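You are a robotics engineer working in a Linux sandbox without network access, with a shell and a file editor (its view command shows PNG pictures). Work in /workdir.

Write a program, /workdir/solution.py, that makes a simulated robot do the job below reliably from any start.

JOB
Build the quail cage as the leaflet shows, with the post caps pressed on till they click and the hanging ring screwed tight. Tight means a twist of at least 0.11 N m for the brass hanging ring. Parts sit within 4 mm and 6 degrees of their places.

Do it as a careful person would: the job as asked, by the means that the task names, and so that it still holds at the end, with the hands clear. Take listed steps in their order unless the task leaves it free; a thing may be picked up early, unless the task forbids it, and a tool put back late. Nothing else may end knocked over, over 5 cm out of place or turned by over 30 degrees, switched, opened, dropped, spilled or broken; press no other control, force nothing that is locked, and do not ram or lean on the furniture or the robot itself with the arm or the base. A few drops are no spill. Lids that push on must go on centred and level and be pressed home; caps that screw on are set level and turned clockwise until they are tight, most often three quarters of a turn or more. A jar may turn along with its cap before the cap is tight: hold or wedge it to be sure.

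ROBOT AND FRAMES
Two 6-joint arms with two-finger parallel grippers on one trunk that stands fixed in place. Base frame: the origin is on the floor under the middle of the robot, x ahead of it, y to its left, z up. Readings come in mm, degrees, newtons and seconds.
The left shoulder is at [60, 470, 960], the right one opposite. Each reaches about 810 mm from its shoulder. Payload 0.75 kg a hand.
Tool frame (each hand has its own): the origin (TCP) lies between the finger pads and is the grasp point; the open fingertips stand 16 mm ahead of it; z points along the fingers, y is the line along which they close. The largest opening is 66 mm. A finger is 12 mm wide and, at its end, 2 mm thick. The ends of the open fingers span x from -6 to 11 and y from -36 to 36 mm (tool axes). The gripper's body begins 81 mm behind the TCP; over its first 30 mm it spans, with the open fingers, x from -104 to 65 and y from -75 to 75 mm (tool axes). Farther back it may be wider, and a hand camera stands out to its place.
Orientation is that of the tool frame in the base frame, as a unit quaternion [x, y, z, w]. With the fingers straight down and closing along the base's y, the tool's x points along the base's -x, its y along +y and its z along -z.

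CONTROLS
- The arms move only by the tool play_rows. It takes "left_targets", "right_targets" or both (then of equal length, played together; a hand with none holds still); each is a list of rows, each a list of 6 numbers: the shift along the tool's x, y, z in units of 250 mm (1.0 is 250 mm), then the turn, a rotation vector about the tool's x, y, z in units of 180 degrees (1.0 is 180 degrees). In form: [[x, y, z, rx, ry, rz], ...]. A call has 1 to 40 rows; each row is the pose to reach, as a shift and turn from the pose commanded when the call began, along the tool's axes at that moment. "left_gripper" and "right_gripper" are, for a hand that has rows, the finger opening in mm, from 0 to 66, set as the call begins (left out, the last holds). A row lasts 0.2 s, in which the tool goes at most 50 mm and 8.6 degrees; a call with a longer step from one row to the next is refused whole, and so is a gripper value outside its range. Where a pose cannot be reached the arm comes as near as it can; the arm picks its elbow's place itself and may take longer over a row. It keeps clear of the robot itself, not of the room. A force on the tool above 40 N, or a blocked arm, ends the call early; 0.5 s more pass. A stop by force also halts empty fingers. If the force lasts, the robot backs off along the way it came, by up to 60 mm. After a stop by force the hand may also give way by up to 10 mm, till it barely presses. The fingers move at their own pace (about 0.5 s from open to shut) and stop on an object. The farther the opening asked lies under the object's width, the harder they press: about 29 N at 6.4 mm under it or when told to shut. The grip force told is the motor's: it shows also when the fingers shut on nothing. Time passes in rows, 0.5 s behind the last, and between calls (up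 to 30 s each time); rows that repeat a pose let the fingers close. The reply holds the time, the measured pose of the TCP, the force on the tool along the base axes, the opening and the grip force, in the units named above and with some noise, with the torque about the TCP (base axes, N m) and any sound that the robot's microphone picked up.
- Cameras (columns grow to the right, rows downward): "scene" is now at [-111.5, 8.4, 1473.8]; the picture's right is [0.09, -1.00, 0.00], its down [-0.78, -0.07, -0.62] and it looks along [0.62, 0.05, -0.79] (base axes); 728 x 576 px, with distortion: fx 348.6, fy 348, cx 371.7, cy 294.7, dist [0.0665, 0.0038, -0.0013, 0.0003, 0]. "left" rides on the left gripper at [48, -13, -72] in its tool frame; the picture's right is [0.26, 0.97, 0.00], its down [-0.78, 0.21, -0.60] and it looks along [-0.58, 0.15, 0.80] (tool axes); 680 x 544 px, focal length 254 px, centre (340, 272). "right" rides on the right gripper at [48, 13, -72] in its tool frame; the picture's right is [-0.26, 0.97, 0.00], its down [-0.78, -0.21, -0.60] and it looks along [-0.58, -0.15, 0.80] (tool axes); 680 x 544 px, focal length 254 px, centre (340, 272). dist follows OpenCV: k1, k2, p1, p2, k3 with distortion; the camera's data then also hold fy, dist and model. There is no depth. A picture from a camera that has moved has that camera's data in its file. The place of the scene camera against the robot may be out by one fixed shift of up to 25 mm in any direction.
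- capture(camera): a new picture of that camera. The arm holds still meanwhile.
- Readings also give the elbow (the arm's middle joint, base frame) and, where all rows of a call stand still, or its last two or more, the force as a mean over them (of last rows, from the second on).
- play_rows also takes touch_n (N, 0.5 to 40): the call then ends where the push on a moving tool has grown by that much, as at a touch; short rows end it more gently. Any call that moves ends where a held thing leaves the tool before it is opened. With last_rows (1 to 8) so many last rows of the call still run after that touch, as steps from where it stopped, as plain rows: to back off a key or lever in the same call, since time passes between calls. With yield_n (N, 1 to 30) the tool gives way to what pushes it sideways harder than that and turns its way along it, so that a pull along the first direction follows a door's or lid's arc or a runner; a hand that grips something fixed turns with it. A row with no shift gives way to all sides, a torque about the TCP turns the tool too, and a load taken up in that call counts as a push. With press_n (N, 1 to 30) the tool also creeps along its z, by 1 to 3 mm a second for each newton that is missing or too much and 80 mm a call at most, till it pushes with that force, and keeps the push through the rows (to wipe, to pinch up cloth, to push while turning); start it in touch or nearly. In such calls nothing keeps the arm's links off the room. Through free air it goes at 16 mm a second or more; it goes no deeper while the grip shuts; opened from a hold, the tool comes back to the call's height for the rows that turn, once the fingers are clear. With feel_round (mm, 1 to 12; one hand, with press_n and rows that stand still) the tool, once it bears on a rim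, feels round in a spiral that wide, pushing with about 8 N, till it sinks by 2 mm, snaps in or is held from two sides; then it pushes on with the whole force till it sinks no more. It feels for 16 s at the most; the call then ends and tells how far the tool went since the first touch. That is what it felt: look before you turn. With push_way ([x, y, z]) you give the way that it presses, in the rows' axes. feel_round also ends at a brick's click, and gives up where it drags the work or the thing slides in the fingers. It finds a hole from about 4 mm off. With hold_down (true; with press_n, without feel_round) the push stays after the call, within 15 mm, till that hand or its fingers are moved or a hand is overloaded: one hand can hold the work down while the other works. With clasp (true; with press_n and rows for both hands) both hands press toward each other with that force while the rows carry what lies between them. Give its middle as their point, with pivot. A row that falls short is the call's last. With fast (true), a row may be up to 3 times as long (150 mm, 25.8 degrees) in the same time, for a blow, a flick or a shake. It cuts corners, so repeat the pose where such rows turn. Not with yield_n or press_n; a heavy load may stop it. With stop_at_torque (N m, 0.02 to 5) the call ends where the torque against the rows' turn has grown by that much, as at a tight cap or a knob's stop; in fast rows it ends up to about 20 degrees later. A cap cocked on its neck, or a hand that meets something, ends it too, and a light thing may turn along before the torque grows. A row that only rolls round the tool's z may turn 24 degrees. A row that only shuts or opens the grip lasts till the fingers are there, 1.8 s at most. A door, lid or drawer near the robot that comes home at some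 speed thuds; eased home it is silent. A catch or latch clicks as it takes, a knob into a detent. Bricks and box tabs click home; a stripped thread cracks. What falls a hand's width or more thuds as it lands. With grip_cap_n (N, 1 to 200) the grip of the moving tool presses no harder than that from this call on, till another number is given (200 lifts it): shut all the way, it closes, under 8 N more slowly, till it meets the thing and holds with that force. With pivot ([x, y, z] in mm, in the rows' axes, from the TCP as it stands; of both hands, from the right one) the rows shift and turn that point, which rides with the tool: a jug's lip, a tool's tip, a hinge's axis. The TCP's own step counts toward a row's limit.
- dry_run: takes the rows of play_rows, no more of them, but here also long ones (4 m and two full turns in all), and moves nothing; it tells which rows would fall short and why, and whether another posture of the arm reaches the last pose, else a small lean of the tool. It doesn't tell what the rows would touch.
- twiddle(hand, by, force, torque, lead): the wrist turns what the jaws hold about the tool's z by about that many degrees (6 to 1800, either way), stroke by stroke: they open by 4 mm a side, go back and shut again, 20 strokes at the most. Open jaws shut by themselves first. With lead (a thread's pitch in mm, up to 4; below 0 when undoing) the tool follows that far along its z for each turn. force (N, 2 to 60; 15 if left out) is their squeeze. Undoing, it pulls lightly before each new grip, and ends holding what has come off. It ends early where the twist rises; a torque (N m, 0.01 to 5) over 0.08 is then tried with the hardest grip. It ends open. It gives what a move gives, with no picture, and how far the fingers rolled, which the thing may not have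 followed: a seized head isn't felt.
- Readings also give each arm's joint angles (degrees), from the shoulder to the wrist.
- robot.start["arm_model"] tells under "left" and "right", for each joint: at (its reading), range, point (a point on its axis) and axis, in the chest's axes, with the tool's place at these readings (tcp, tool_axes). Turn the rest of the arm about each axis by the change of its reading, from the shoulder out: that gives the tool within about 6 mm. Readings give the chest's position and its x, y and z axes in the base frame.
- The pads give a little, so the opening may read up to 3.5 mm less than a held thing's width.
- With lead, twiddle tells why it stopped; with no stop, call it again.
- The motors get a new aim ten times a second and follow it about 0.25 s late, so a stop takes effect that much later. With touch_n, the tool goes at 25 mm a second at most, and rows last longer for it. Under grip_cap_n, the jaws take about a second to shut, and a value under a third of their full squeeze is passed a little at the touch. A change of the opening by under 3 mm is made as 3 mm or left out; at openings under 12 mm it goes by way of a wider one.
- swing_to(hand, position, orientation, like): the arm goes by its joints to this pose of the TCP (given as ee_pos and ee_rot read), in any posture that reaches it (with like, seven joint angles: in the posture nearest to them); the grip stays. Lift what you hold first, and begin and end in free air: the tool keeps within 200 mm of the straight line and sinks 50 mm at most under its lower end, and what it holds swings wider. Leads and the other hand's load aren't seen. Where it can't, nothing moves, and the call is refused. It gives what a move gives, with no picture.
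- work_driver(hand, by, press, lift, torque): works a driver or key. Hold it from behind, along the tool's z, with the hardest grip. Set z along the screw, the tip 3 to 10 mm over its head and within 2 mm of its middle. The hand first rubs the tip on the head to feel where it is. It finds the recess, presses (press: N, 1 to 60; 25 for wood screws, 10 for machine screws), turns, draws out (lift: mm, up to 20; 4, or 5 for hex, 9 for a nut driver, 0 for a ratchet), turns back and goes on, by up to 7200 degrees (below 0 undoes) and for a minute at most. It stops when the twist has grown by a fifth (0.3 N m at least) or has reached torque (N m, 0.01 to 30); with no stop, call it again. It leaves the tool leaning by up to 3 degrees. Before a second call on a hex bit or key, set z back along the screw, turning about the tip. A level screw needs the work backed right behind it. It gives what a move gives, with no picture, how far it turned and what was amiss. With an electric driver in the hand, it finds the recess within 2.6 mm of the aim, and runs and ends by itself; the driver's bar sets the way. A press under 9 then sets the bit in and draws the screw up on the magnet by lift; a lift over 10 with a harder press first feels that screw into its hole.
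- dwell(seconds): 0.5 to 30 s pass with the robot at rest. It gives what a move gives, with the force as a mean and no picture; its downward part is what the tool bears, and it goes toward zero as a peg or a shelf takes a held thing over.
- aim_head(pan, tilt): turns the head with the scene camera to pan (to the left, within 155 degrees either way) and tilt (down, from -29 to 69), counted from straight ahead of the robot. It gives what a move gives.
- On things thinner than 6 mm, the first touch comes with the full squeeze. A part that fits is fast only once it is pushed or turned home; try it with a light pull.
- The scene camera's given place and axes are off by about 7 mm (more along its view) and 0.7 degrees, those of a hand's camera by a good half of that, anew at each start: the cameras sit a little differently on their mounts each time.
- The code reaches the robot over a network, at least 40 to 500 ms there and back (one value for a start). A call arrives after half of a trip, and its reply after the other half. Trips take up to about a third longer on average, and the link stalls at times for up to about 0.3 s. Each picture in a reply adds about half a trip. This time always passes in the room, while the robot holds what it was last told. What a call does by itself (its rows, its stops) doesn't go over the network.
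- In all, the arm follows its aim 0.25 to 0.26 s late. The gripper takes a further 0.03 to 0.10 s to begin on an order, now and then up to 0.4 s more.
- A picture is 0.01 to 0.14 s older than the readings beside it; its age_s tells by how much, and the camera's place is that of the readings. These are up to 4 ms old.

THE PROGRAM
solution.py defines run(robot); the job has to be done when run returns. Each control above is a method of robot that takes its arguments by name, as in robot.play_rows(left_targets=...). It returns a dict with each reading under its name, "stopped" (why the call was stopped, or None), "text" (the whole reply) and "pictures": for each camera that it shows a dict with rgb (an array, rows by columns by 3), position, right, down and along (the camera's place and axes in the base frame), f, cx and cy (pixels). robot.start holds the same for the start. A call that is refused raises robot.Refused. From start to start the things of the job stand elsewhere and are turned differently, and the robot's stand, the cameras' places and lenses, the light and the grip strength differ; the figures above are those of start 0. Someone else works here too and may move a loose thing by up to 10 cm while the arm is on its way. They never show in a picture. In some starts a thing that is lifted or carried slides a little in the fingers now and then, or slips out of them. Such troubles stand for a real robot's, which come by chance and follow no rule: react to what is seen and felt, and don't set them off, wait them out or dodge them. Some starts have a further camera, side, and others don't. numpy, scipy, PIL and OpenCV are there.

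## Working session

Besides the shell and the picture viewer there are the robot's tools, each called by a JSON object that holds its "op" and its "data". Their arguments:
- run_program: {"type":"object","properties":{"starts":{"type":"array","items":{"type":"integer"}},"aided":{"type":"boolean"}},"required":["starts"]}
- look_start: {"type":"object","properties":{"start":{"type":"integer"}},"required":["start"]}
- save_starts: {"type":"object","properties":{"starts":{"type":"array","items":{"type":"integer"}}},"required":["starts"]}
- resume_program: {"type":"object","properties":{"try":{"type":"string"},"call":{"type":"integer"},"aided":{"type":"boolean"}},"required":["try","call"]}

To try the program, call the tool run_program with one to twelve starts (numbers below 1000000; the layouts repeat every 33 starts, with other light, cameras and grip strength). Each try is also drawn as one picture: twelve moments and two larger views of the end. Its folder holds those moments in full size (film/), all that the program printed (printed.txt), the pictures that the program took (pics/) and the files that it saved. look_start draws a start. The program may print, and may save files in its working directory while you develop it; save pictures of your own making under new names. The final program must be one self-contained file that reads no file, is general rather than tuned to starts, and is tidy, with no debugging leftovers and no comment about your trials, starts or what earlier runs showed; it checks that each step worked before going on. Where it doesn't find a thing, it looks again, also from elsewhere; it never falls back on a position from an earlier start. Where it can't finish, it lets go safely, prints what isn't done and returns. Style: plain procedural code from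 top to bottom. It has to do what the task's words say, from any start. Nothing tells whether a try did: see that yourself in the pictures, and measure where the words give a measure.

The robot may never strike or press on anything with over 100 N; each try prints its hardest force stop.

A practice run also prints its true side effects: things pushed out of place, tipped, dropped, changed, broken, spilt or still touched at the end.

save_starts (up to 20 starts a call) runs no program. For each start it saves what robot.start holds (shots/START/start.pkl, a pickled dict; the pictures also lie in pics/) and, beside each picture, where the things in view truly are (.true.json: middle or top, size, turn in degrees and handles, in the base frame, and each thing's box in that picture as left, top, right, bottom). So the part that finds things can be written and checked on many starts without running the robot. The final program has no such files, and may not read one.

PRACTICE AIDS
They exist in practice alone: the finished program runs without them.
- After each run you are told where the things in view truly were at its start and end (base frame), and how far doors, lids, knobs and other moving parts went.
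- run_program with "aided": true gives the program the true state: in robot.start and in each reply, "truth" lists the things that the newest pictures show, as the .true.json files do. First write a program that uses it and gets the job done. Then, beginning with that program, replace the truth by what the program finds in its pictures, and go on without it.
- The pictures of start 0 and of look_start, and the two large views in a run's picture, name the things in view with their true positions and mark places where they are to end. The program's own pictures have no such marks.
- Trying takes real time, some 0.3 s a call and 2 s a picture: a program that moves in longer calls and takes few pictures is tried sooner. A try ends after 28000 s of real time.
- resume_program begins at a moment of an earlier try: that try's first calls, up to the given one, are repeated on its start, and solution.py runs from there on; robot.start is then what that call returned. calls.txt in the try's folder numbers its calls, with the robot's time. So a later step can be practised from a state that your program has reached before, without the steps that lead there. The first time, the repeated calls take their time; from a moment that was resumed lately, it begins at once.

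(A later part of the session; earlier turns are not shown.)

```bash
cd /workdir && wc -l src/*.py && cat src/a_arm.py src/b_parts.py
```

```text
   152 src/a_arm.py
   152 src/b_parts.py
   415 src/c_see.py
   304 src/d_move.py
   204 src/e_look.py
   205 src/f_find.py
   426 src/g_handle.py
   441 src/h_job.py
   132 src/z_run.py
  2431 total
"""Builds the quail cage of the leaflet with two soft arms.

One Kalman filter holds the errors of the arms and cameras and the pose of every part. It is fed with
the parts' edges as found in the pictures. Units: mm, degrees, newtons; a pose is a 4 x 4 matrix.
"""
from contextlib import suppress
from functools import cache
from types import SimpleNamespace

import cv2
import numpy as np

cv2.setNumThreads(1)
inv = np.linalg.inv
norm = np.linalg.norm
W = SimpleNamespace()  # all that is known about the robot and the table; filled in by begin()

# ---------------------------------------------------------------- poses

UP = np.array([0.0, 0.0, 1.0])


def turn(vector):
    """Rotation matrix of a rotation vector in degrees."""
    return cv2.Rodrigues(np.radians(np.array(vector, float)))[0]


def turn_of(R):
    """Rotation vector, in degrees, of a rotation matrix."""
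    skew = np.array([R[2, 1] - R[1, 2], R[0, 2] - R[2, 0], R[1, 0] - R[0, 1]]) / 2
    size, cos = norm(skew), (np.trace(R) - 1) / 2
    if size < 1e-4 and cos < 0:
        return np.degrees(cv2.Rodrigues(np.array(R))[0].ravel())
    return skew * np.degrees(np.arctan2(size, cos)) / max(size, 1e-12)


def pose(place=(0, 0, 0), R=None):
    M = np.eye(4)
    M[:3, 3] = place
    if R is not None:
        M[:3, :3] = R
    return M


def flat(x, y, z, yaw=0.0):
    return pose([x, y, z], turn([0, 0, yaw]))


def yaw_of(M, axis=0):
    return np.degrees(np.arctan2(M[1, axis], M[0, axis]))


def wrap(angle, period=360.0):
    return (angle + period / 2) % period - period / 2


def carry(M, points):
    return np.asarray(points, float) @ M[:3, :3].T + M[:3, 3]


def lifted(M, height):
    return pose([0, 0, height]) @ M


def between(A, B, share):
    return pose(A[:3, 3] + share * (B - A)[:3, 3], turn(share * turn_of(B[:3, :3] @ A[:3, :3].T)) @ A[:3, :3])


def unit(v):
    return v / np.maximum(norm(v, axis=-1, keepdims=True), 1e-9)


def cross(a, b):
    return a[..., [1, 2, 0]] * b[..., [2, 0, 1]] - a[..., [2, 0, 1]] * b[..., [1, 2, 0]]


def pointing(yaw, tilt, roll=0.0):
    """Tool axes: fingers down, swung up by tilt towards the direction yaw, then rolled."""
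    return turn([0, 0, yaw]) @ turn([0, 180 - tilt, 0]) @ turn([0, 0, roll])


# ---------------------------------------------------------------- the arms

HANDS = ("left", "right")
OTHER = {"left": "right", "right": "left"}
SENSE = {"left": -1, "right": 1}  # the arms are mirror images
SHOULDER = {"left": np.array([60.0, 470.0, 960.0]), "right": np.array([60.0, -470.0, 960.0])}
UPPER_ARM, FOREARM, WRIST = np.array([60.0, 0.0, 300.0]), 300.0, 199.8
JOINT_LOW = np.array([-120, -70, 24, -165, 12, -171.0])  # clear of the stops and the singular postures
JOINT_HIGH = np.array([120, 68.5, 165, 165, 120, 171.0])


def base_of(hand, true):
    """The pose of an arm's shoulder: the true one, or the one that the robot reckons with."""
    return where(hand + " base") if true else pose(SHOULDER[hand])


def links(hand, q, true=True):
    """Tool pose, and a point on each joint's axis with the axis itself."""
    s, base = SENSE[hand], base_of(hand, true)
    shoulder, R = base[:3, 3], base[:3, :3] @ turn([0, 0, s * q[0]])
    side = R[:, 1]
    elbow = shoulder + R @ turn([0, q[1], 0]) @ UPPER_ARM
    R = R @ turn([0, q[1] + q[2] - 90, 0])
    wrist, along = elbow + FOREARM * R[:, 0], R[:, 0]
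    R = R @ turn([s * q[3], 0, 0])
    hinge = R[:, 1]
    R = R @ turn([0, q[4] + 90, 0]) @ turn([0, 0, s * q[5]])
    return (pose(wrist + WRIST * R[:, 2], R), np.array([shoulder, shoulder, elbow, wrist, wrist, wrist]),
            np.array([s * base[:3, 2], side, side, s * along, hinge, s * R[:, 2]]))


def forward(hand, q, true=True):
    return links(hand, q, true)[0]


def backward(hand, M, true=True):
    """Joint angles for a tool pose, with the elbow up and the wrist bent forward; None beyond reach."""
    M = inv(base_of(hand, true)) @ M
    s, w = SENSE[hand], M[:3, 3] - WRIST * M[:3, 2]
    d, upper = norm(w), norm(UPPER_ARM)
    if not 60 < d < upper + FOREARM - 0.1:
        return None
    azimuth, rise = np.degrees([np.arctan2(w[1], w[0]), np.arcsin(w[2] / d)])
    a = np.degrees(np.arccos((upper ** 2 + d * d - FOREARM ** 2) / (2 * upper * d)))
    b = np.degrees(np.arccos((FOREARM ** 2 + d * d - upper ** 2) / (2 * FOREARM * d)))
    lean = 90 - rise - a - np.degrees(np.arctan2(UPPER_ARM[0], UPPER_ARM[2]))
    R = (turn([0, 0, azimuth]) @ turn([0, b - rise, 0])).T @ M[:3, :3]
    roll, bend, spin = np.degrees([np.arctan2(R[1, 2], -R[2, 2]), np.arccos(np.clip(R[0, 2], -1, 1)),
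                                   np.arctan2(R[0, 1], -R[0, 0])])
    return np.array([s * azimuth, lean, b - rise + 90 - lean, s * roll, bend, s * spin])


def weight_on(hand, q):
    """Torque of the arm's own weight about each joint, in N m."""
    tool, points, axes = links(hand, q, False)
    middles = np.array([0.3 * points[1] + 0.7 * points[2], 0.4 * points[2] + 0.6 * points[3],
                        carry(tool, [-8, 0, -105])])
    pulls = np.array([[1, 1, 1], [1, 1, 1], [0, 1, 1], [0, 0, 1], [0, 0, 1], [0, 0, 1]]) * [7.8, 7.3, 7.1]
    return (cross(pulls @ middles - pulls.sum(1)[:, None] * points, -UP) * axes).sum(1) / 1000


def twists(points, axes):
    """Twists (speed at the origin, spin) of turns by one degree about the given axes, as columns."""
    return np.radians(np.hstack([cross(points, axes), axes])).T


def speeds(twist, point):
    """How a point moves under each column of twist."""
    return twist[:3] + cross(twist[3:].T, np.asarray(point, float)).T


# ---------------------------------------------------------------- shapes of the parts

TABLE = 733.0
COLOURS = dict(table=(120, 130, 145), walnut=(108, 75, 58), beech=(165, 138, 102),
               rack=(125, 104, 78), brass=(160, 122, 42), wire=(185, 165, 100), red=(145, 52, 55), teal=(48, 108, 120),
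               crimson=(120, 52, 68), yellow=(175, 152, 62), blue=(100, 120, 195), white=(190, 197, 208),
               sand=(185, 165, 135), grit=(138, 140, 148), seed=(140, 108, 45),
               hole=(45, 32, 25), paper=(175, 180, 190), metal=(55, 57, 68))
FLOOR, WELL_DEPTH = 30.0, 14.0
WELLS = {"dish": (0.0, 34.0, 28.6), "blue": (36.0, -40.0, 21.6), "yellow": (-36.0, -40.0, 21.6)}  # x, y, radius
CUP_RADIUS = {"dish": 28.0, "blue": 21.0, "yellow": 21.0}
CORNER, TENON, POST_TOP, PEG_TOP = 85.0, 14.0, 140.0, 163.0  # a post's heights count from the top of its tenon
GROOVE = 6.7
PANEL_HEIGHT = {"wall": 139.0, "gate": 46.0, "door": 92.0}
ROOF_PLATE, KNOB_TOP, STUD_TOP = 8.0, 72.0, 84.0
CAP_OUTLINE = [(9.7, 0), (9.7, 13), (10.8, 16.5), (9.3, 22), (0.8, 31.5)]  # radius, height
BARREL, EYE_MIDDLE, EYE, WIRE = (11.8, 14.5), 31.3, 14.0, 2.6
QUARTERS = [np.array([x, y, 0.0]) for x, y in ((1, 1), (-1, 1), (-1, -1), (1, -1))]
POSTS, CAPS = [f"post {k}" for k in range(4)], [f"cap {k}" for k in range(4)]
PANELS = ["gate", "door", "wall 0", "wall 1", "wall 2"]
SMALL = [*WELLS, "ring", *CAPS]
PARTS = ["floor", "roof", *POSTS, *PANELS, *SMALL]
POST_SLOTS = [flat(395 + 65 * k, -180, 20) for k in range(4)]  # on the racks, whose frame lies on the table
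PANEL_SLOTS = [flat(360 + 60 * k, 260, 6, 90) for k in range(5)]


def edge_rows(points, along, out, one, two, colour, beyond=None):
    """Edge samples: place, direction, way out, the two faces' normals, colour inside, colour outside or 0."""
    columns = (points, along, out, one, two, COLOURS[colour], COLOURS[beyond] if beyond else (0, 0, 0))
    return np.hstack([np.broadcast_to(np.asarray(c, float), np.shape(points)) for c in columns])


def spaced(length, step):
    count = max(2, int(length / step))
    return ((np.arange(count) + 0.5) / count - 0.5) * (length - min(2.0, 0.2 * length))


def box_edges(middle, size, colour, step=6.0):
    rows, axes = [], np.eye(3)
    for k in range(3):
        for a, b, _ in QUARTERS:
            one, two = a * axes[k - 1], b * axes[k - 2]
            points = middle + (one + two) * size / 2 + spaced(size[k], step)[:, None] * axes[k]
            rows.append(edge_rows(points, axes[k], one + two, one, two, colour))
    return np.vstack(rows)


def spokes(count, phase=0.0):
    a = (np.arange(count) + phase) * 2 * np.pi / count
    return np.stack([np.cos(a), np.sin(a), 0 * a], 1)


def circle_edges(middle, radius, colour, beyond, count=24):
    out = spokes(count)
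    return edge_rows(middle + radius * out, cross(UP, out), out, UP, -UP, colour, beyond)


def lathe_edges(outline, colour, step=2.5):
    """Edges of a turned body whose outline is given as (radius, height) from the bottom up."""
    outline = np.array([(0, outline[0][1]), *outline, (0, outline[-1][1])], float)
    slopes = unit(np.diff(outline, axis=0))
    rows, out = [], spokes(48)
    for k in range(1, len(outline) - 1):
        rim = spokes(int(np.clip(3 * outline[k, 0], 6, 48)))
        one, two = (dz * rim - dr * UP for dr, dz in slopes[k - 1:k + 1])
        rows.append(edge_rows(outline[k, 0] * rim + outline[k, 1] * UP, cross(UP, rim), one + two, one, two, colour))
    for k in range(1, len(outline) - 2):
        dr, dz = slopes[k]
        one, two = (dz * spokes(48, phase) - dr * UP for phase in (-0.5, 0.5))
        for t in spaced(norm(outline[k + 1] - outline[k]), step):
            r, z = (outline[k] + outline[k + 1]) / 2 + t * slopes[k]
            rows.append(edge_rows(r * out + z * UP, dr * out + dz * UP, one + two, one, two, colour))
    return np.vstack(rows)


def eye_edges():
    rows, across = [], np.array([0.0, 1.0, 0.0])
    for out in spokes(28)[:, [0, 2, 1]]:
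        if out[2] > -0.8:
            normal, one, two = (spokes(16, phase)[:, :2] @ [out, across] for phase in (0, -0.5, 0.5))
            rows.append(edge_rows(EYE_MIDDLE * UP + EYE * out + WIRE * normal, cross(out, across), normal, one, two,
                                  "wire"))
    return np.vstack(rows)


def post_edges():
    """The corners of a post, its ends beside the grooves, and the lips of the grooves."""
    rows, heights = [], np.arange(2.0, POST_TOP, 5)[:, None] * UP
    for out in spokes(4):
        side, ribs = cross(UP, out), np.array([-9.5, -7.5, -5.5, 5.5, 7.5, 9.5])[:, None]
        rows.append(edge_rows(11 * (out + side) + heights, UP, out + side, out, side, "walnut"))
        rows.append(edge_rows(11 * out + ribs * side, side, out - UP, out, -UP, "walnut"))
        rows.append(edge_rows(11 * out + ribs[[0, 1, 4, 5]] * side + POST_TOP * UP, side, out + UP, out, UP, "walnut"))
        rows += [edge_rows(11 * out + GROOVE / 2 * lip + heights[1:-3:2], UP, lip, out, -out, "hole", "walnut")
                 for lip in (side, -side)]
    return np.vstack(rows)


def shape(boxes=(), lathes=(), marks=(), plain=(), drums=(), hollow=()):
    """A shape from boxes (middle, size, colour), turned bodies (outline, colour) and further edges. Of plain
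    boxes and drums no edges are looked for, and hollow boxes can be seen through. The shape's solids are
    rows of middle, half size, roundness, opacity and colour; its hull is a cloud of points on its outside."""
    solids = [[*m, *np.divide(s, 2), 0, opaque, *COLOURS[c]]
              for some, opaque in ((boxes, 1), (plain, 1), (hollow, 0)) for m, s, c in some]
    for outline, colour in [*lathes, *drums]:
        radius, low, high = max(r for r, _ in outline), outline[0][1], outline[-1][1]
        solids.append([0, 0, (low + high) / 2, radius, radius, (high - low) / 2, 1, 1, *COLOURS[colour]])
    rows = [box_edges(np.array(m, float), np.array(s, float), c) for m, s, c in boxes]
    rows += [lathe_edges(*body) for body in lathes] + list(marks)
    unseen = [box_edges(np.array(m, float), np.array(s, float), c) for m, s, c in plain]
    hull = np.vstack(rows + unseen + [lathe_edges(*body) for body in drums])[:, :3]
    return SimpleNamespace(solids=np.array(solids), edges=np.vstack(rows + [np.zeros((0, 21))]), hull=hull)


def make_shapes():
    shapes = {}
    marks = [circle_edges([x, y, 0], r, "hole", "walnut") for x, y, r in WELLS.values()]
    for corner in QUARTERS:
        for out in spokes(4):
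            points = CORNER * corner + 7.1 * out + spaced(12, 3.5)[:, None] * cross(UP, out)
            marks.append(edge_rows(points, cross(UP, out), out, UP, -UP, "hole", "walnut"))
    shapes["floor"] = shape([((0, 0, -FLOOR / 2), (210, 210, FLOOR), "walnut")], marks=marks)
    for name, colour, filling in (("dish", "white", "sand"), ("blue", "blue", "grit"), ("yellow", "yellow", "seed")):
        r = CUP_RADIUS[name]
        rim = [circle_edges(32 * UP, r - 0.4, colour, None, 48), circle_edges(32 * UP, r - 3, filling, colour, 36)]
        collar = [(r + 2, WELL_DEPTH), (r + 2, WELL_DEPTH + 2)]  # hides the edge of the well
        shapes[name] = shape(drums=[([(r, 0), (r, 31.5)], colour), (collar, colour)], marks=rim)
    shapes["post"] = shape(lathes=[([(4.8, POST_TOP), (4.8, PEG_TOP - 3.5), (2.5, PEG_TOP)], "beech")],
                           marks=[post_edges()], plain=[((0, 0, POST_TOP / 2), (22, 22, POST_TOP), "walnut"),
                                                        ((0, 0, -TENON / 2), (13, 13, TENON), "walnut")])
    for name, colour in (("wall", "beech"), ("gate", "red"), ("door", "teal")):
        h = PANEL_HEIGHT[name]
        shapes[name] = shape([((0, 0, z), (156, 6, 12), colour) for z in (6, h - 6)]
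                             + [((x, 0, h / 2), (12, 6, h - 24), colour) for x in (-72, 72)],
                             plain=[((0, 0, h / 2), (132, 3, h - 24), "beech")])
    shapes["roof"] = shape([((0, 0, ROOF_PLATE / 2), (200, 200, ROOF_PLATE), "walnut")],
                           [([(12.5, 48), (12.5, KNOB_TOP)], "walnut"), ([(2.7, KNOB_TOP), (2.7, STUD_TOP)], "brass")],
                           [circle_edges(CORNER * c + ROOF_PLATE * UP, 5.5, "hole", "walnut", 12) for c in QUARTERS],
                           drums=[([(r, ROOF_PLATE), (r, z)], "crimson") for r, z in ((67, 22), (54, 36), (36, 47))])
    shapes["cap"] = shape(lathes=[(CAP_OUTLINE, "brass")])
    shapes["ring"] = shape(lathes=[([(BARREL[0], 0), BARREL], "brass")], marks=[eye_edges()],
                           hollow=[((0, 0, EYE_MIDDLE), (2 * (EYE + WIRE), 2 * WIRE, 2 * (EYE + WIRE)), "brass")])
    blocks = [((slot[0, 3] + x, 260 + y, 20), (6, 18, 28), "rack") for slot in PANEL_SLOTS for x in (-7, 7)
              for y in (-70, 70)]
    shapes["racks"] = shape([((492.5, -180, 10), (255, 40, 20), "rack")]
                            + [((480, 260 + y, 3), (300, 18, 6), "rack") for y in (-70, 70)], plain=blocks)
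    shapes["leaflet"] = shape(plain=[((10, 0, 142), (20, 430, 284), "paper")])
    shapes["trunk"] = shape(plain=[((0, 0, 790), (370, 1200, 100), "metal")]
                            + [((40, y, 870), (200, 170, 140), "metal") for y in (-470, 470)])
    return shapes
```

```bash
cd /workdir && cat src/c_see.py
```

```text
# ---------------------------------------------------------------- the filter

JOINT_OFFSET = np.array([0.8, 0.8, 0.8, 2.2, 2.2, 2.0])  # standard deviations before anything is seen
JOINT_PLAY = np.array([0.14, 0.14, 0.16, 0.22, 0.3, 0.22])  # what changes from one posture to the next


def new_block(spread):
    """Appends unknowns with these standard deviations to the filter and returns their slice."""
    block = slice(len(W.x), len(W.x) + len(spread))
    W.x = np.r_[W.x, np.zeros(len(spread))]
    W.P = np.pad(W.P, (0, len(spread)))
    W.P[block, block] = np.diag(np.square(spread))
    return block


def kind(name):
    return name.split()[0]


def known(name):
    return name in W.bodies and W.bodies[name].present


def put(name, parent, local, spread):
    """Notes that a body lies at this pose on its parent: a body, a hand or None, the room."""
    if name not in W.bodies:
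        W.bodies[name] = SimpleNamespace(block=new_block(spread))
    body = W.bodies[name]
    body.parent, body.local, body.present = parent, local, kind(name) in W.shapes
    W.x[body.block] = W.P[body.block, :] = W.P[:, body.block] = 0
    loosen(name, spread)


def loosen(name, spread):
    block = W.bodies[name].block
    W.P[block, block] += np.diag(np.square(spread))


def shift(name, local, spread):
    """Notes that a body has moved to about this pose on its parent."""
    W.bodies[name].local, W.x[W.bodies[name].block] = local, 0
    loosen(name, spread)


def belief():
    return W.x.copy(), W.P.copy(), {name: body.local for name, body in W.bodies.items()}, W.shares


def believe(x, P, poses, shares):
    W.x, W.P, W.shares = x.copy(), P.copy(), shares
    for name, local in poses.items():
        W.bodies[name].local = local


def joint_error(hand):
    return W.x[W.arm[hand].offset] + W.x[W.arm[hand].play]


def angles(hand):
    """The true joint angles, as far as they are known."""
    return W.arm[hand].q + joint_error(hand)


def locate(name):
    """True pose of a body, hand or camera, and its twist for a unit change of each unknown."""
    if name is None:
        return np.eye(4), np.zeros((6, len(W.x)))
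    if name in HANDS:
        arm, J = W.arm[name], locate(name + " base")[1]
        tool, points, axes = links(name, angles(name))
        J[:, arm.offset] = J[:, arm.play] = twists(points, axes)
        return tool, J
    body, M = W.bodies[name], where(name)
    parent, J = locate(body.parent)
    J[:, body.block] = np.hstack([np.vstack([parent[:3, :3], np.zeros((3, 3))]), twists(M[:3, 3], parent[:3, :3].T)])
    return M, J


def where(name):
    if name is None:
        return np.eye(4)
    if name in HANDS:
        return forward(name, angles(name))
    body = W.bodies[name]
    change = W.x[body.block]
    return where(body.parent) @ pose(body.local[:3, 3] + change[:3], turn(change[3:]) @ body.local[:3, :3])


def note_joints(hand, q):
    """Takes in new joint angles; the farther the arm went, the less is known of its play."""
    arm = W.arm[hand]
    kept = np.exp(-np.abs(q - arm.q).sum() / 60)
    W.x[arm.play] *= kept
    W.P[arm.play, :] *= kept
    W.P[:, arm.play] *= kept
    W.P[arm.play, arm.play] += np.diag(JOINT_PLAY ** 2 * (1 - kept ** 2))
    arm.q = q


# ---------------------------------------------------------------- pictures and rays

FINGER_HULLS = ([(-1, 0, 16), (6.4, 0, 16), (8.7, 2, 16), (-3, 2, 16), (-27, 7, -56), (-16, 32, -56),
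                 (21, 32, -50), (30, 6, -50)],
                [(x, y, z) for y in (4, 38) for x, z in ((26, -36), (35, -42), (35, -54), (27, -75), (-27, -75),
                                                         (-27, -50))])
FINGER_EDGES = (((6.4, 0.03, 16), (-1, 0.03, 16), (0, -1, 1)), ((-1, 0.03, 16), (-17.6, 4.66, -30), (-1, -1, 0)),
                ((8.66, 2.04, 16), (13.9, 13.53, -10), (1, 1, 0)))  # from, to, way out; y counts from the pad


def camera_pose(data):
    u, _, vt = np.linalg.svd(np.array([data["right"], data["down"], data["along"]]).T)
    return pose(data["position"], u @ vt)


def project(pic, C, points):
    local = (points - C[:3, 3]) @ C[:3, :3]
    return local[..., :2] / np.maximum(local[..., 2:], 1.0) * pic.f + pic.centre


def back_project(pic, C, pixels, height):
    rays = np.c_[(np.reshape(pixels, (-1, 2)) - pic.centre) / pic.f, np.ones(np.size(pixels) // 2)] @ C[:3, :3].T
    return C[:3, 3] + rays * (height - C[2, 3]) / np.minimum(rays[:, 2:], -1e-3)


def lens_of(camera, data):
    """A picture without its pixels."""
    return SimpleNamespace(camera=camera, eye=camera + " eye", f=data["f"], size=np.array(data["rgb"].shape[1::-1]),
                           centre=np.array([data["cx"], data["cy"]]) - 0.5, hidden=None, slopes={})


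def finger_mask(pic):
    mask = np.zeros(pic.size[::-1], np.uint8)
    if pic.camera in HANDS:
        mount, half = inv(where(pic.camera)) @ where(pic.eye), W.arm[pic.camera].opening / 2
        for hull in FINGER_HULLS:
            for side in (-1, 1):
                u = project(pic, mount, (np.array(hull) + [0, half, 0]) * [1, side, 1])
                cv2.fillConvexPoly(mask, cv2.convexHull(np.clip(u, -4000, 4000).astype(np.int32)), 1)
        mask[-60:] = 1  # the gripper's body may show here
    return cv2.dilate(mask, np.ones((7, 7), np.uint8)) > 0


def develop(camera, data):
    """Makes a picture free of distortion and colour cast, by the colour of the table or else of the wood."""
    pic = lens_of(camera, data)
    rgb = np.ascontiguousarray(data["rgb"])
    if "dist" in data:
        K = np.array([[pic.f, 0, pic.centre[0]], [0, data.get("fy", pic.f), pic.centre[1]], [0, 0, 1]])
        ideal = K.copy()
        ideal[1, 1] = pic.f
        maps = cv2.initUndistortRectifyMap(K, np.array(data["dist"]), None, ideal, tuple(pic.size), cv2.CV_32FC1)
        rgb = cv2.remap(rgb, *maps, cv2.INTER_CUBIC, borderMode=cv2.BORDER_REPLICATE)
    pic.hidden = finger_mask(pic)
    grid = np.stack(np.meshgrid(*(np.arange(4, n, 10) for n in pic.size)), -1).reshape(-1, 2)
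    C = where(pic.eye)
    spots = back_project(pic, C, grid, TABLE)
    on_table = (spots[:, 0] > 270) & (spots[:, 0] < 700) & (np.abs(spots[:, 1] - 50) < 520)
    due = first_hits(C[:3, 3], spots, solids(), arm_balls_seen(camera))[1]
    for colour, usable in (("walnut", True), ("table", on_table)):
        some = grid[usable & (due == COLOURS[colour]).all(1) & ~pic.hidden[grid[:, 1], grid[:, 0]]]
        if len(some) > (60 if colour == "table" else 300):
            W.gain[camera] = COLOURS[colour] / np.maximum(np.median(rgb[some[:, 1], some[:, 0]], axis=0), 10)
    pic.rgb = rgb.astype(np.float32) * W.gain[camera].astype(np.float32)
    return pic


def solids(without="", moved=None):
    """The solids in the room but for a body and what rides on it; moved gives other poses for some bodies."""
    rows, axes, owners = [], [], []
    for name, body in W.bodies.items():
        if body.present and without not in family_line(name):
            M, own = (moved[name] if name in (moved or ()) else where(name)), W.shapes[kind(name)].solids
            rows.append(np.c_[carry(M, own[:, :3]), own[:, 3:]])
            axes.append(np.broadcast_to(M[:3, :3], (len(own), 3, 3)))
            owners += [name] * len(own)
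    rows = np.vstack(rows)
    return SimpleNamespace(middle=rows[:, :3], axes=np.vstack(axes), half=rows[:, 3:6], round=rows[:, 6] > 0,
                           opaque=rows[:, 7] > 0, colour=rows[:, 8:], owner=np.array(owners))


def first_hits(eye, points, world, balls, skip=None):
    """Distance along each ray from the eye through a point to the first solid, and that solid's colour.
    The arms' balls are black. The round solids of the body skip are passed through."""
    rays = unit(points - eye)
    reach, colour = np.full(len(rays), np.inf), np.tile(np.array(COLOURS["table"], float), (len(rays), 1))
    towards = world.middle - eye
    miss = (towards ** 2).sum(1) - np.maximum(rays @ towards.T, 0) ** 2
    ray, k = np.nonzero((miss < (world.half ** 2).sum(1)) & world.opaque & ~(world.round & (world.owner == skip)))
    start = -np.einsum("ki,kij->kj", towards[k], world.axes[k])
    way = np.einsum("ki,kij->kj", rays[ray], world.axes[k]) + 1e-9
    ends = np.stack([(-world.half[k] - start) / way, (world.half[k] - start) / way])
    enter, leave = ends.min(0), ends.max(0)
    a, b = (way[:, :2] ** 2).sum(1), (way * start)[:, :2].sum(1)
    root = np.sqrt(np.maximum(b * b - a * ((start[:, :2] ** 2).sum(1) - world.half[k, 0] ** 2), 0))
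    enter = np.maximum(enter.max(1), np.where(world.round[k], (-b - root) / a, 0))
    leave = np.minimum(leave.min(1), np.where(world.round[k], (-b + root) / a, np.inf))
    order = np.nonzero(enter < leave)[0]
    order = order[np.argsort(-enter[order])]
    reach[ray[order]], colour[ray[order]] = enter[order], world.colour[k[order]]
    if len(balls):
        towards = balls[:, :3] - eye
        along = rays @ towards.T
        nearest = np.where((along > 0) & ((towards ** 2).sum(1) - along ** 2 < balls[:, 3] ** 2), along, np.inf).min(1)
        colour[nearest < reach] = 0
        reach = np.minimum(reach, nearest)
    return reach, colour


def inside(pic, u, border=4):
    ok = (u > border).all(-1) & (u < pic.size - 1 - border).all(-1)
    if pic.hidden is not None:
        k = np.clip(u, 0, pic.size - 1).astype(int)
        ok &= ~pic.hidden[k[..., 1], k[..., 0]]
    return ok


def edge_view(pic, C, points, along, out):
    """Pixels of edge samples, their outward normals in the picture, and how they move with the points."""
    u = project(pic, C, points)
    local = (points - C[:3, 3]) @ C[:3, :3]
    depth = np.maximum(local[:, 2], 1.0)[:, None, None]
    slope = pic.f / depth * (C[:3, :2].T - local[:, :2, None] / depth * C[:3, 2])
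    normal = unit(np.einsum("nij,nj->ni", slope, along))[:, ::-1] * [1, -1]
    normal *= np.where(np.einsum("ni,nij,nj->n", normal, slope, out) < 0, -1, 1)[:, None]
    motion = np.concatenate([slope, cross(points[:, None], slope)], axis=2)
    return SimpleNamespace(points=points, u=u, normal=normal, motion=motion,
                           row=np.einsum("ni,nij->nj", normal, motion))


def visible_edges(pic, C, name, M, world, balls):
    """Those edges of a body at the pose M that should show in the picture, with their colour contrast."""
    edges, eye = W.shapes[kind(name)].edges, C[:3, 3]
    sight = carry(inv(M), eye) - edges[:, :3]
    edges = edges[(sight * edges[:, 9:12]).sum(1) * (sight * edges[:, 12:15]).sum(1) < 0]
    points = carry(M, edges[:, :3])
    keep = inside(pic, project(pic, C, points)) & ((points - eye) @ C[:3, 2] > 25)
    edges, points = edges[keep], points[keep]
    along, out = edges[:, 3:6] @ M[:3, :3].T, edges[:, 6:9] @ M[:3, :3].T
    distance, sight = norm(points - eye, axis=1), unit(points - eye)
    aside = unit(cross(along, sight))
    aside *= np.sign((aside * out).sum(1))[:, None]
    painted = edges[:, 18:].any(1)
    nudge = np.where(painted, 0, 1.5 * distance / pic.f)[:, None] * aside
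    reach, beyond = first_hits(eye, points + nudge, world, balls, name)
    beyond[painted] = edges[painted, 18:]
    step, shade = beyond - edges[:, 15:18], unit(beyond + edges[:, 15:18])
    weights = step - 0.7 * (step * shade).sum(1)[:, None] * shade
    contrast = (unit(weights) * step).sum(1)
    keep = (reach > distance - 1.5) & beyond.any(1) & (contrast > 12) & (norm(cross(along, sight), axis=1) > 0.15)
    keep &= ~painted | ((-sight @ M[:3, :3] * edges[:, 9:12]).sum(1) > 0.25)
    view = edge_view(pic, C, points[keep], along[keep], out[keep])
    view.weights, view.contrast = unit(weights[keep]), contrast[keep]
    return view


def finger_edges(pic):
    tool, half, rows = where(pic.camera), W.arm[pic.camera].opening / 2, []
    for start, end, out in np.array(FINGER_EDGES):
        for side in (-1, 1):
            points = start + np.linspace(0.2, 0.8, 10)[:, None] * (end - start) + [0, half, 0]
            rows.append(np.hstack([points, np.tile(np.r_[unit(end - start), out], (10, 1))]) * np.tile([1, side, 1], 3))
    rows = np.vstack(rows)
    view = edge_view(pic, where(pic.eye), carry(tool, rows[:, :3]), rows[:, 3:6] @ tool[:3, :3].T,
                     rows[:, 6:] @ tool[:3, :3].T)
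    view.weights, view.contrast = np.full((len(rows), 3), 3 ** -0.5), np.full(len(rows), 150.0)
    return view


# ---------------------------------------------------------------- fitting edges

def edge_scores(pic, view, u, blur):
    """How well (0 to 1) the picture shows the view's edges if they lie at the pixels u[guess, sample]."""
    if blur not in pic.slopes:
        soft = cv2.GaussianBlur(pic.rgb, (0, 0), blur) * (2.5 * np.hypot(blur, 1))
        pic.slopes[blur] = np.concatenate(np.gradient(soft, axis=(1, 0)), axis=2).reshape(-1, 6)
    k = np.clip(np.rint(u), 0, pic.size - 1).astype(np.int32)
    wanted = (view.normal[:, :, None] * (view.weights / view.contrast[:, None])[:, None]).reshape(-1, 6)
    strength = np.einsum("gnk,nk->gn", pic.slopes[blur][k[..., 1] * pic.size[0] + k[..., 0]], wanted.astype(np.float32))
    return np.clip(strength * 1.6, -0.2, 1)


def thinned(view, count):
    keep = np.unique(np.linspace(0, len(view.u) - 1, count).astype(int))
    return SimpleNamespace(**{key: value[keep] for key, value in vars(view).items()})


def joint_view(pic, C, names):
    """The visible edges of several bodies, as one view."""
    world, balls = solids(), arm_balls_seen(pic.camera)
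    views = [vars(visible_edges(pic, C, name, where(name), world, balls)) for name in names]
    return SimpleNamespace(**{key: np.concatenate([view[key] for view in views]) for key in views[0]})


def search(pic, view, J, least_sway=1.2):
    """Draws changes of the unknowns from their spread and narrows them down to the one that fits best."""
    view = thinned(view, 120)
    values, vectors = np.linalg.eigh(J @ W.P @ J.T)
    keep = values > 1e-12
    root = vectors[:, keep] * np.sqrt(values[keep])
    motion = view.motion @ root
    sway = np.sqrt((motion ** 2).sum((1, 2)).mean())
    if sway < least_sway:
        return np.zeros(len(W.x))
    guesses = W.dice.normal(size=(int(np.clip(12 * sway ** 2, 150, 2500)), keep.sum())) * 1.3
    guesses[0] = 0
    jitter = np.linalg.cholesky(inv(np.einsum("nik,nil->kl", motion, motion) / len(motion) + 4 * np.eye(keep.sum())))
    for blur in [b for b in (4, 4, 2, 2, 1, 1) if b <= max(min(sway / 2, norm(view.u.std(0)) / 5), 1)]:
        u = view.u + (guesses @ motion.reshape(-1, keep.sum()).T).reshape(len(guesses), -1, 2)
        merit = edge_scores(pic, view, u, blur).mean(1) - 0.006 * (guesses ** 2).sum(1)
        best = guesses[np.argsort(-merit)[:12]]
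        steps = 0.7 * blur * W.dice.normal(size=(360, keep.sum())) @ jitter.T
        guesses = np.vstack([guesses[:1], best, np.repeat(best, 30, 0) + steps])
    return W.P @ J.T @ (vectors[:, keep] / np.sqrt(values[keep])) @ best[0]


def edge_offsets(pic, view, window):
    """For each sample, how far out along its normal the edge lies (pixels), and how clearly it shows."""
    s = np.arange(-5, 5.01, 0.5)
    tangent = view.normal[:, ::-1] * [1, -1]
    grid = (view.u[:, None, None] + s[:, None, None] * view.normal[:, None, None]
            + np.array([-1, 0, 1])[:, None] * tangent[:, None, None]).astype(np.float32).reshape(len(view.u), -1, 2)
    colours = cv2.remap(pic.rgb, grid, None, cv2.INTER_CUBIC, borderMode=cv2.BORDER_REPLICATE)
    level = np.einsum("nsk,nk->ns", colours.reshape(len(view.u), len(s), 3, 3).mean(2), view.weights)
    rise, s = level[:, 4:] - level[:, :-4], s[3:-3]
    before, here, after = rise[:, :-2], rise[:, 1:-1], rise[:, 2:]
    peak = np.where((here >= before) & (here > after), np.minimum(here / view.contrast[:, None], 0.8), 0)
    at = np.arange(len(peak)), (peak * np.exp(-0.5 * (s / window) ** 2)).argmax(1)
    offset = s[at[1]] + 0.25 * (before - after)[at] / np.minimum((before - 2 * here + after)[at], -1e-6)
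    clear = np.where((peak[at] > 0.12) & (here[at] > 4), np.minimum(peak[at] / 0.35, 1), 0)
    return np.where(clear > 0, offset, 0), clear


def information(view, weight):
    """Weighted normal equations of a twist. Neighbouring samples err alike, so many count little more than
    some, and the whole outline may be too wide or too narrow."""
    weight = weight / 0.35 ** 2 / (1 + weight.sum() / 40)
    rows = view.row - weight @ view.row / (weight.sum() + 0.25 ** -2)
    return (rows * weight[:, None]).T


def fit(pic, name, least=0.45, aligned=False):
    """Fits a body (or the fingers, for a hand's name) to a picture. Returns the share of its edges that were
    found, or None if too little of it is in view. Below the share least, nothing is changed. If the cage has been
    aligned as a whole, a part of it is searched for only within its own play."""
    prior, balls, share = W.x.copy(), arm_balls_seen(pic.camera), None
    for window in (0, 2.5, 1.5, 1.0):
        (C, JC), (M, JM) = locate(pic.eye), locate(name)
        J = JM - JC
        view = finger_edges(pic) if name in HANDS else visible_edges(pic, C, name, M, solids(), balls)
        if len(view.u) < 12:
            W.x = prior
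            return share and 0.0
        if not window:
            if aligned:
                J = (JM - locate(W.bodies[name].parent)[1]) * (name != "floor")
            W.x = prior + search(pic, view, J)
            share = 1.0
            continue
        offset, clear = edge_offsets(pic, view, window)
        PJ, done, twist = W.P @ J.T, J @ (W.x - prior), np.zeros(6)
        for _ in range(4):
            miss = offset - view.row @ twist
            gather = information(view, clear / (1 + (miss / (0.6 * window)) ** 2) ** 2)
            H = gather @ view.row
            damp = inv(np.eye(6) + H @ J @ PJ)
            pull = damp @ (gather @ offset + H @ done)
            twist = J @ PJ @ pull - done
        W.x = prior + PJ @ pull
        share = np.mean((clear > 0) & (np.abs(offset - view.row @ twist) < 1.0))
    if share < least or pull @ J @ PJ @ pull > 40:
        W.x = prior
        return min(share, least - 0.01)
    W.P -= PJ @ damp @ H @ PJ.T
    W.P = (W.P + W.P.T) / 2
    return share


def family_line(name):
    """The body and all that it rides on."""
    return [name] + (family_line(W.bodies[name].parent) if name in W.bodies else [])


def with_riders(name):
    """The body and all that rides on it."""
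    return [other for other in PARTS if known(other) and name in family_line(other)]


# ---------------------------------------------------------------- the arms as balls

HAND_BALLS = np.array([(x, y, -98, 19) for x in (-14, 16) for y in (-58, -29, 0, 29, 58)]
                      + [(48, 0, -97, 18), (-48, 0, -104, 24), (-80, 0, -108, 27), (-55, 0, -140, 30),
                         (0, 0, -130, 33), (0, 0, -165, 33), (0, 0, -200, 38)], float)
FINGER_BALLS = np.array([(0.5, 1.4, 14.4, 1.6), (5, 1.4, 14.4, 1.6), (-1, 3, 9, 3), (6.5, 3, 9, 3), (-2, 5, 2, 4.5),
                         (7.5, 5, 2, 4.5), (-3, 8, -7, 6), (8.5, 8, -7, 6), (-5, 12, -19, 9), (10.5, 12, -19, 9),
                         (-7, 17, -35, 13), (13, 17, -35, 13), (-10, 21, -55, 17), (17, 21, -52, 17),
                         (-8, 22, -74, 18), (12, 22, -74, 18)], float)


def hand_balls(hand, opening):
    """Balls (middle, radius) that cover the hand, in the tool's frame."""
    finger = FINGER_BALLS + [0, opening / 2, 0, 0]
    return np.vstack([finger, finger * [1, -1, 1, 1], HAND_BALLS, [*W.bodies[hand + " eye"].local[:3, 3], 15]])


def arm_balls(hand, q, on_tool):
    tool, points, _ = links(hand, q)
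    share = np.linspace(0, 1, 8)[:, None]
    tube = np.vstack([points[1] + share[4:] * (points[2] - points[1]), points[2] + share[1:] * (points[3] - points[2])])
    return np.vstack([np.c_[carry(tool, on_tool[:, :3]), on_tool[:, 3]], np.c_[tube, np.full(len(tube), 42.0)]])


def arm_balls_seen(camera):
    return np.vstack([arm_balls(h, angles(h), hand_balls(h, W.arm[h].opening)) for h in HANDS if h != camera])
```

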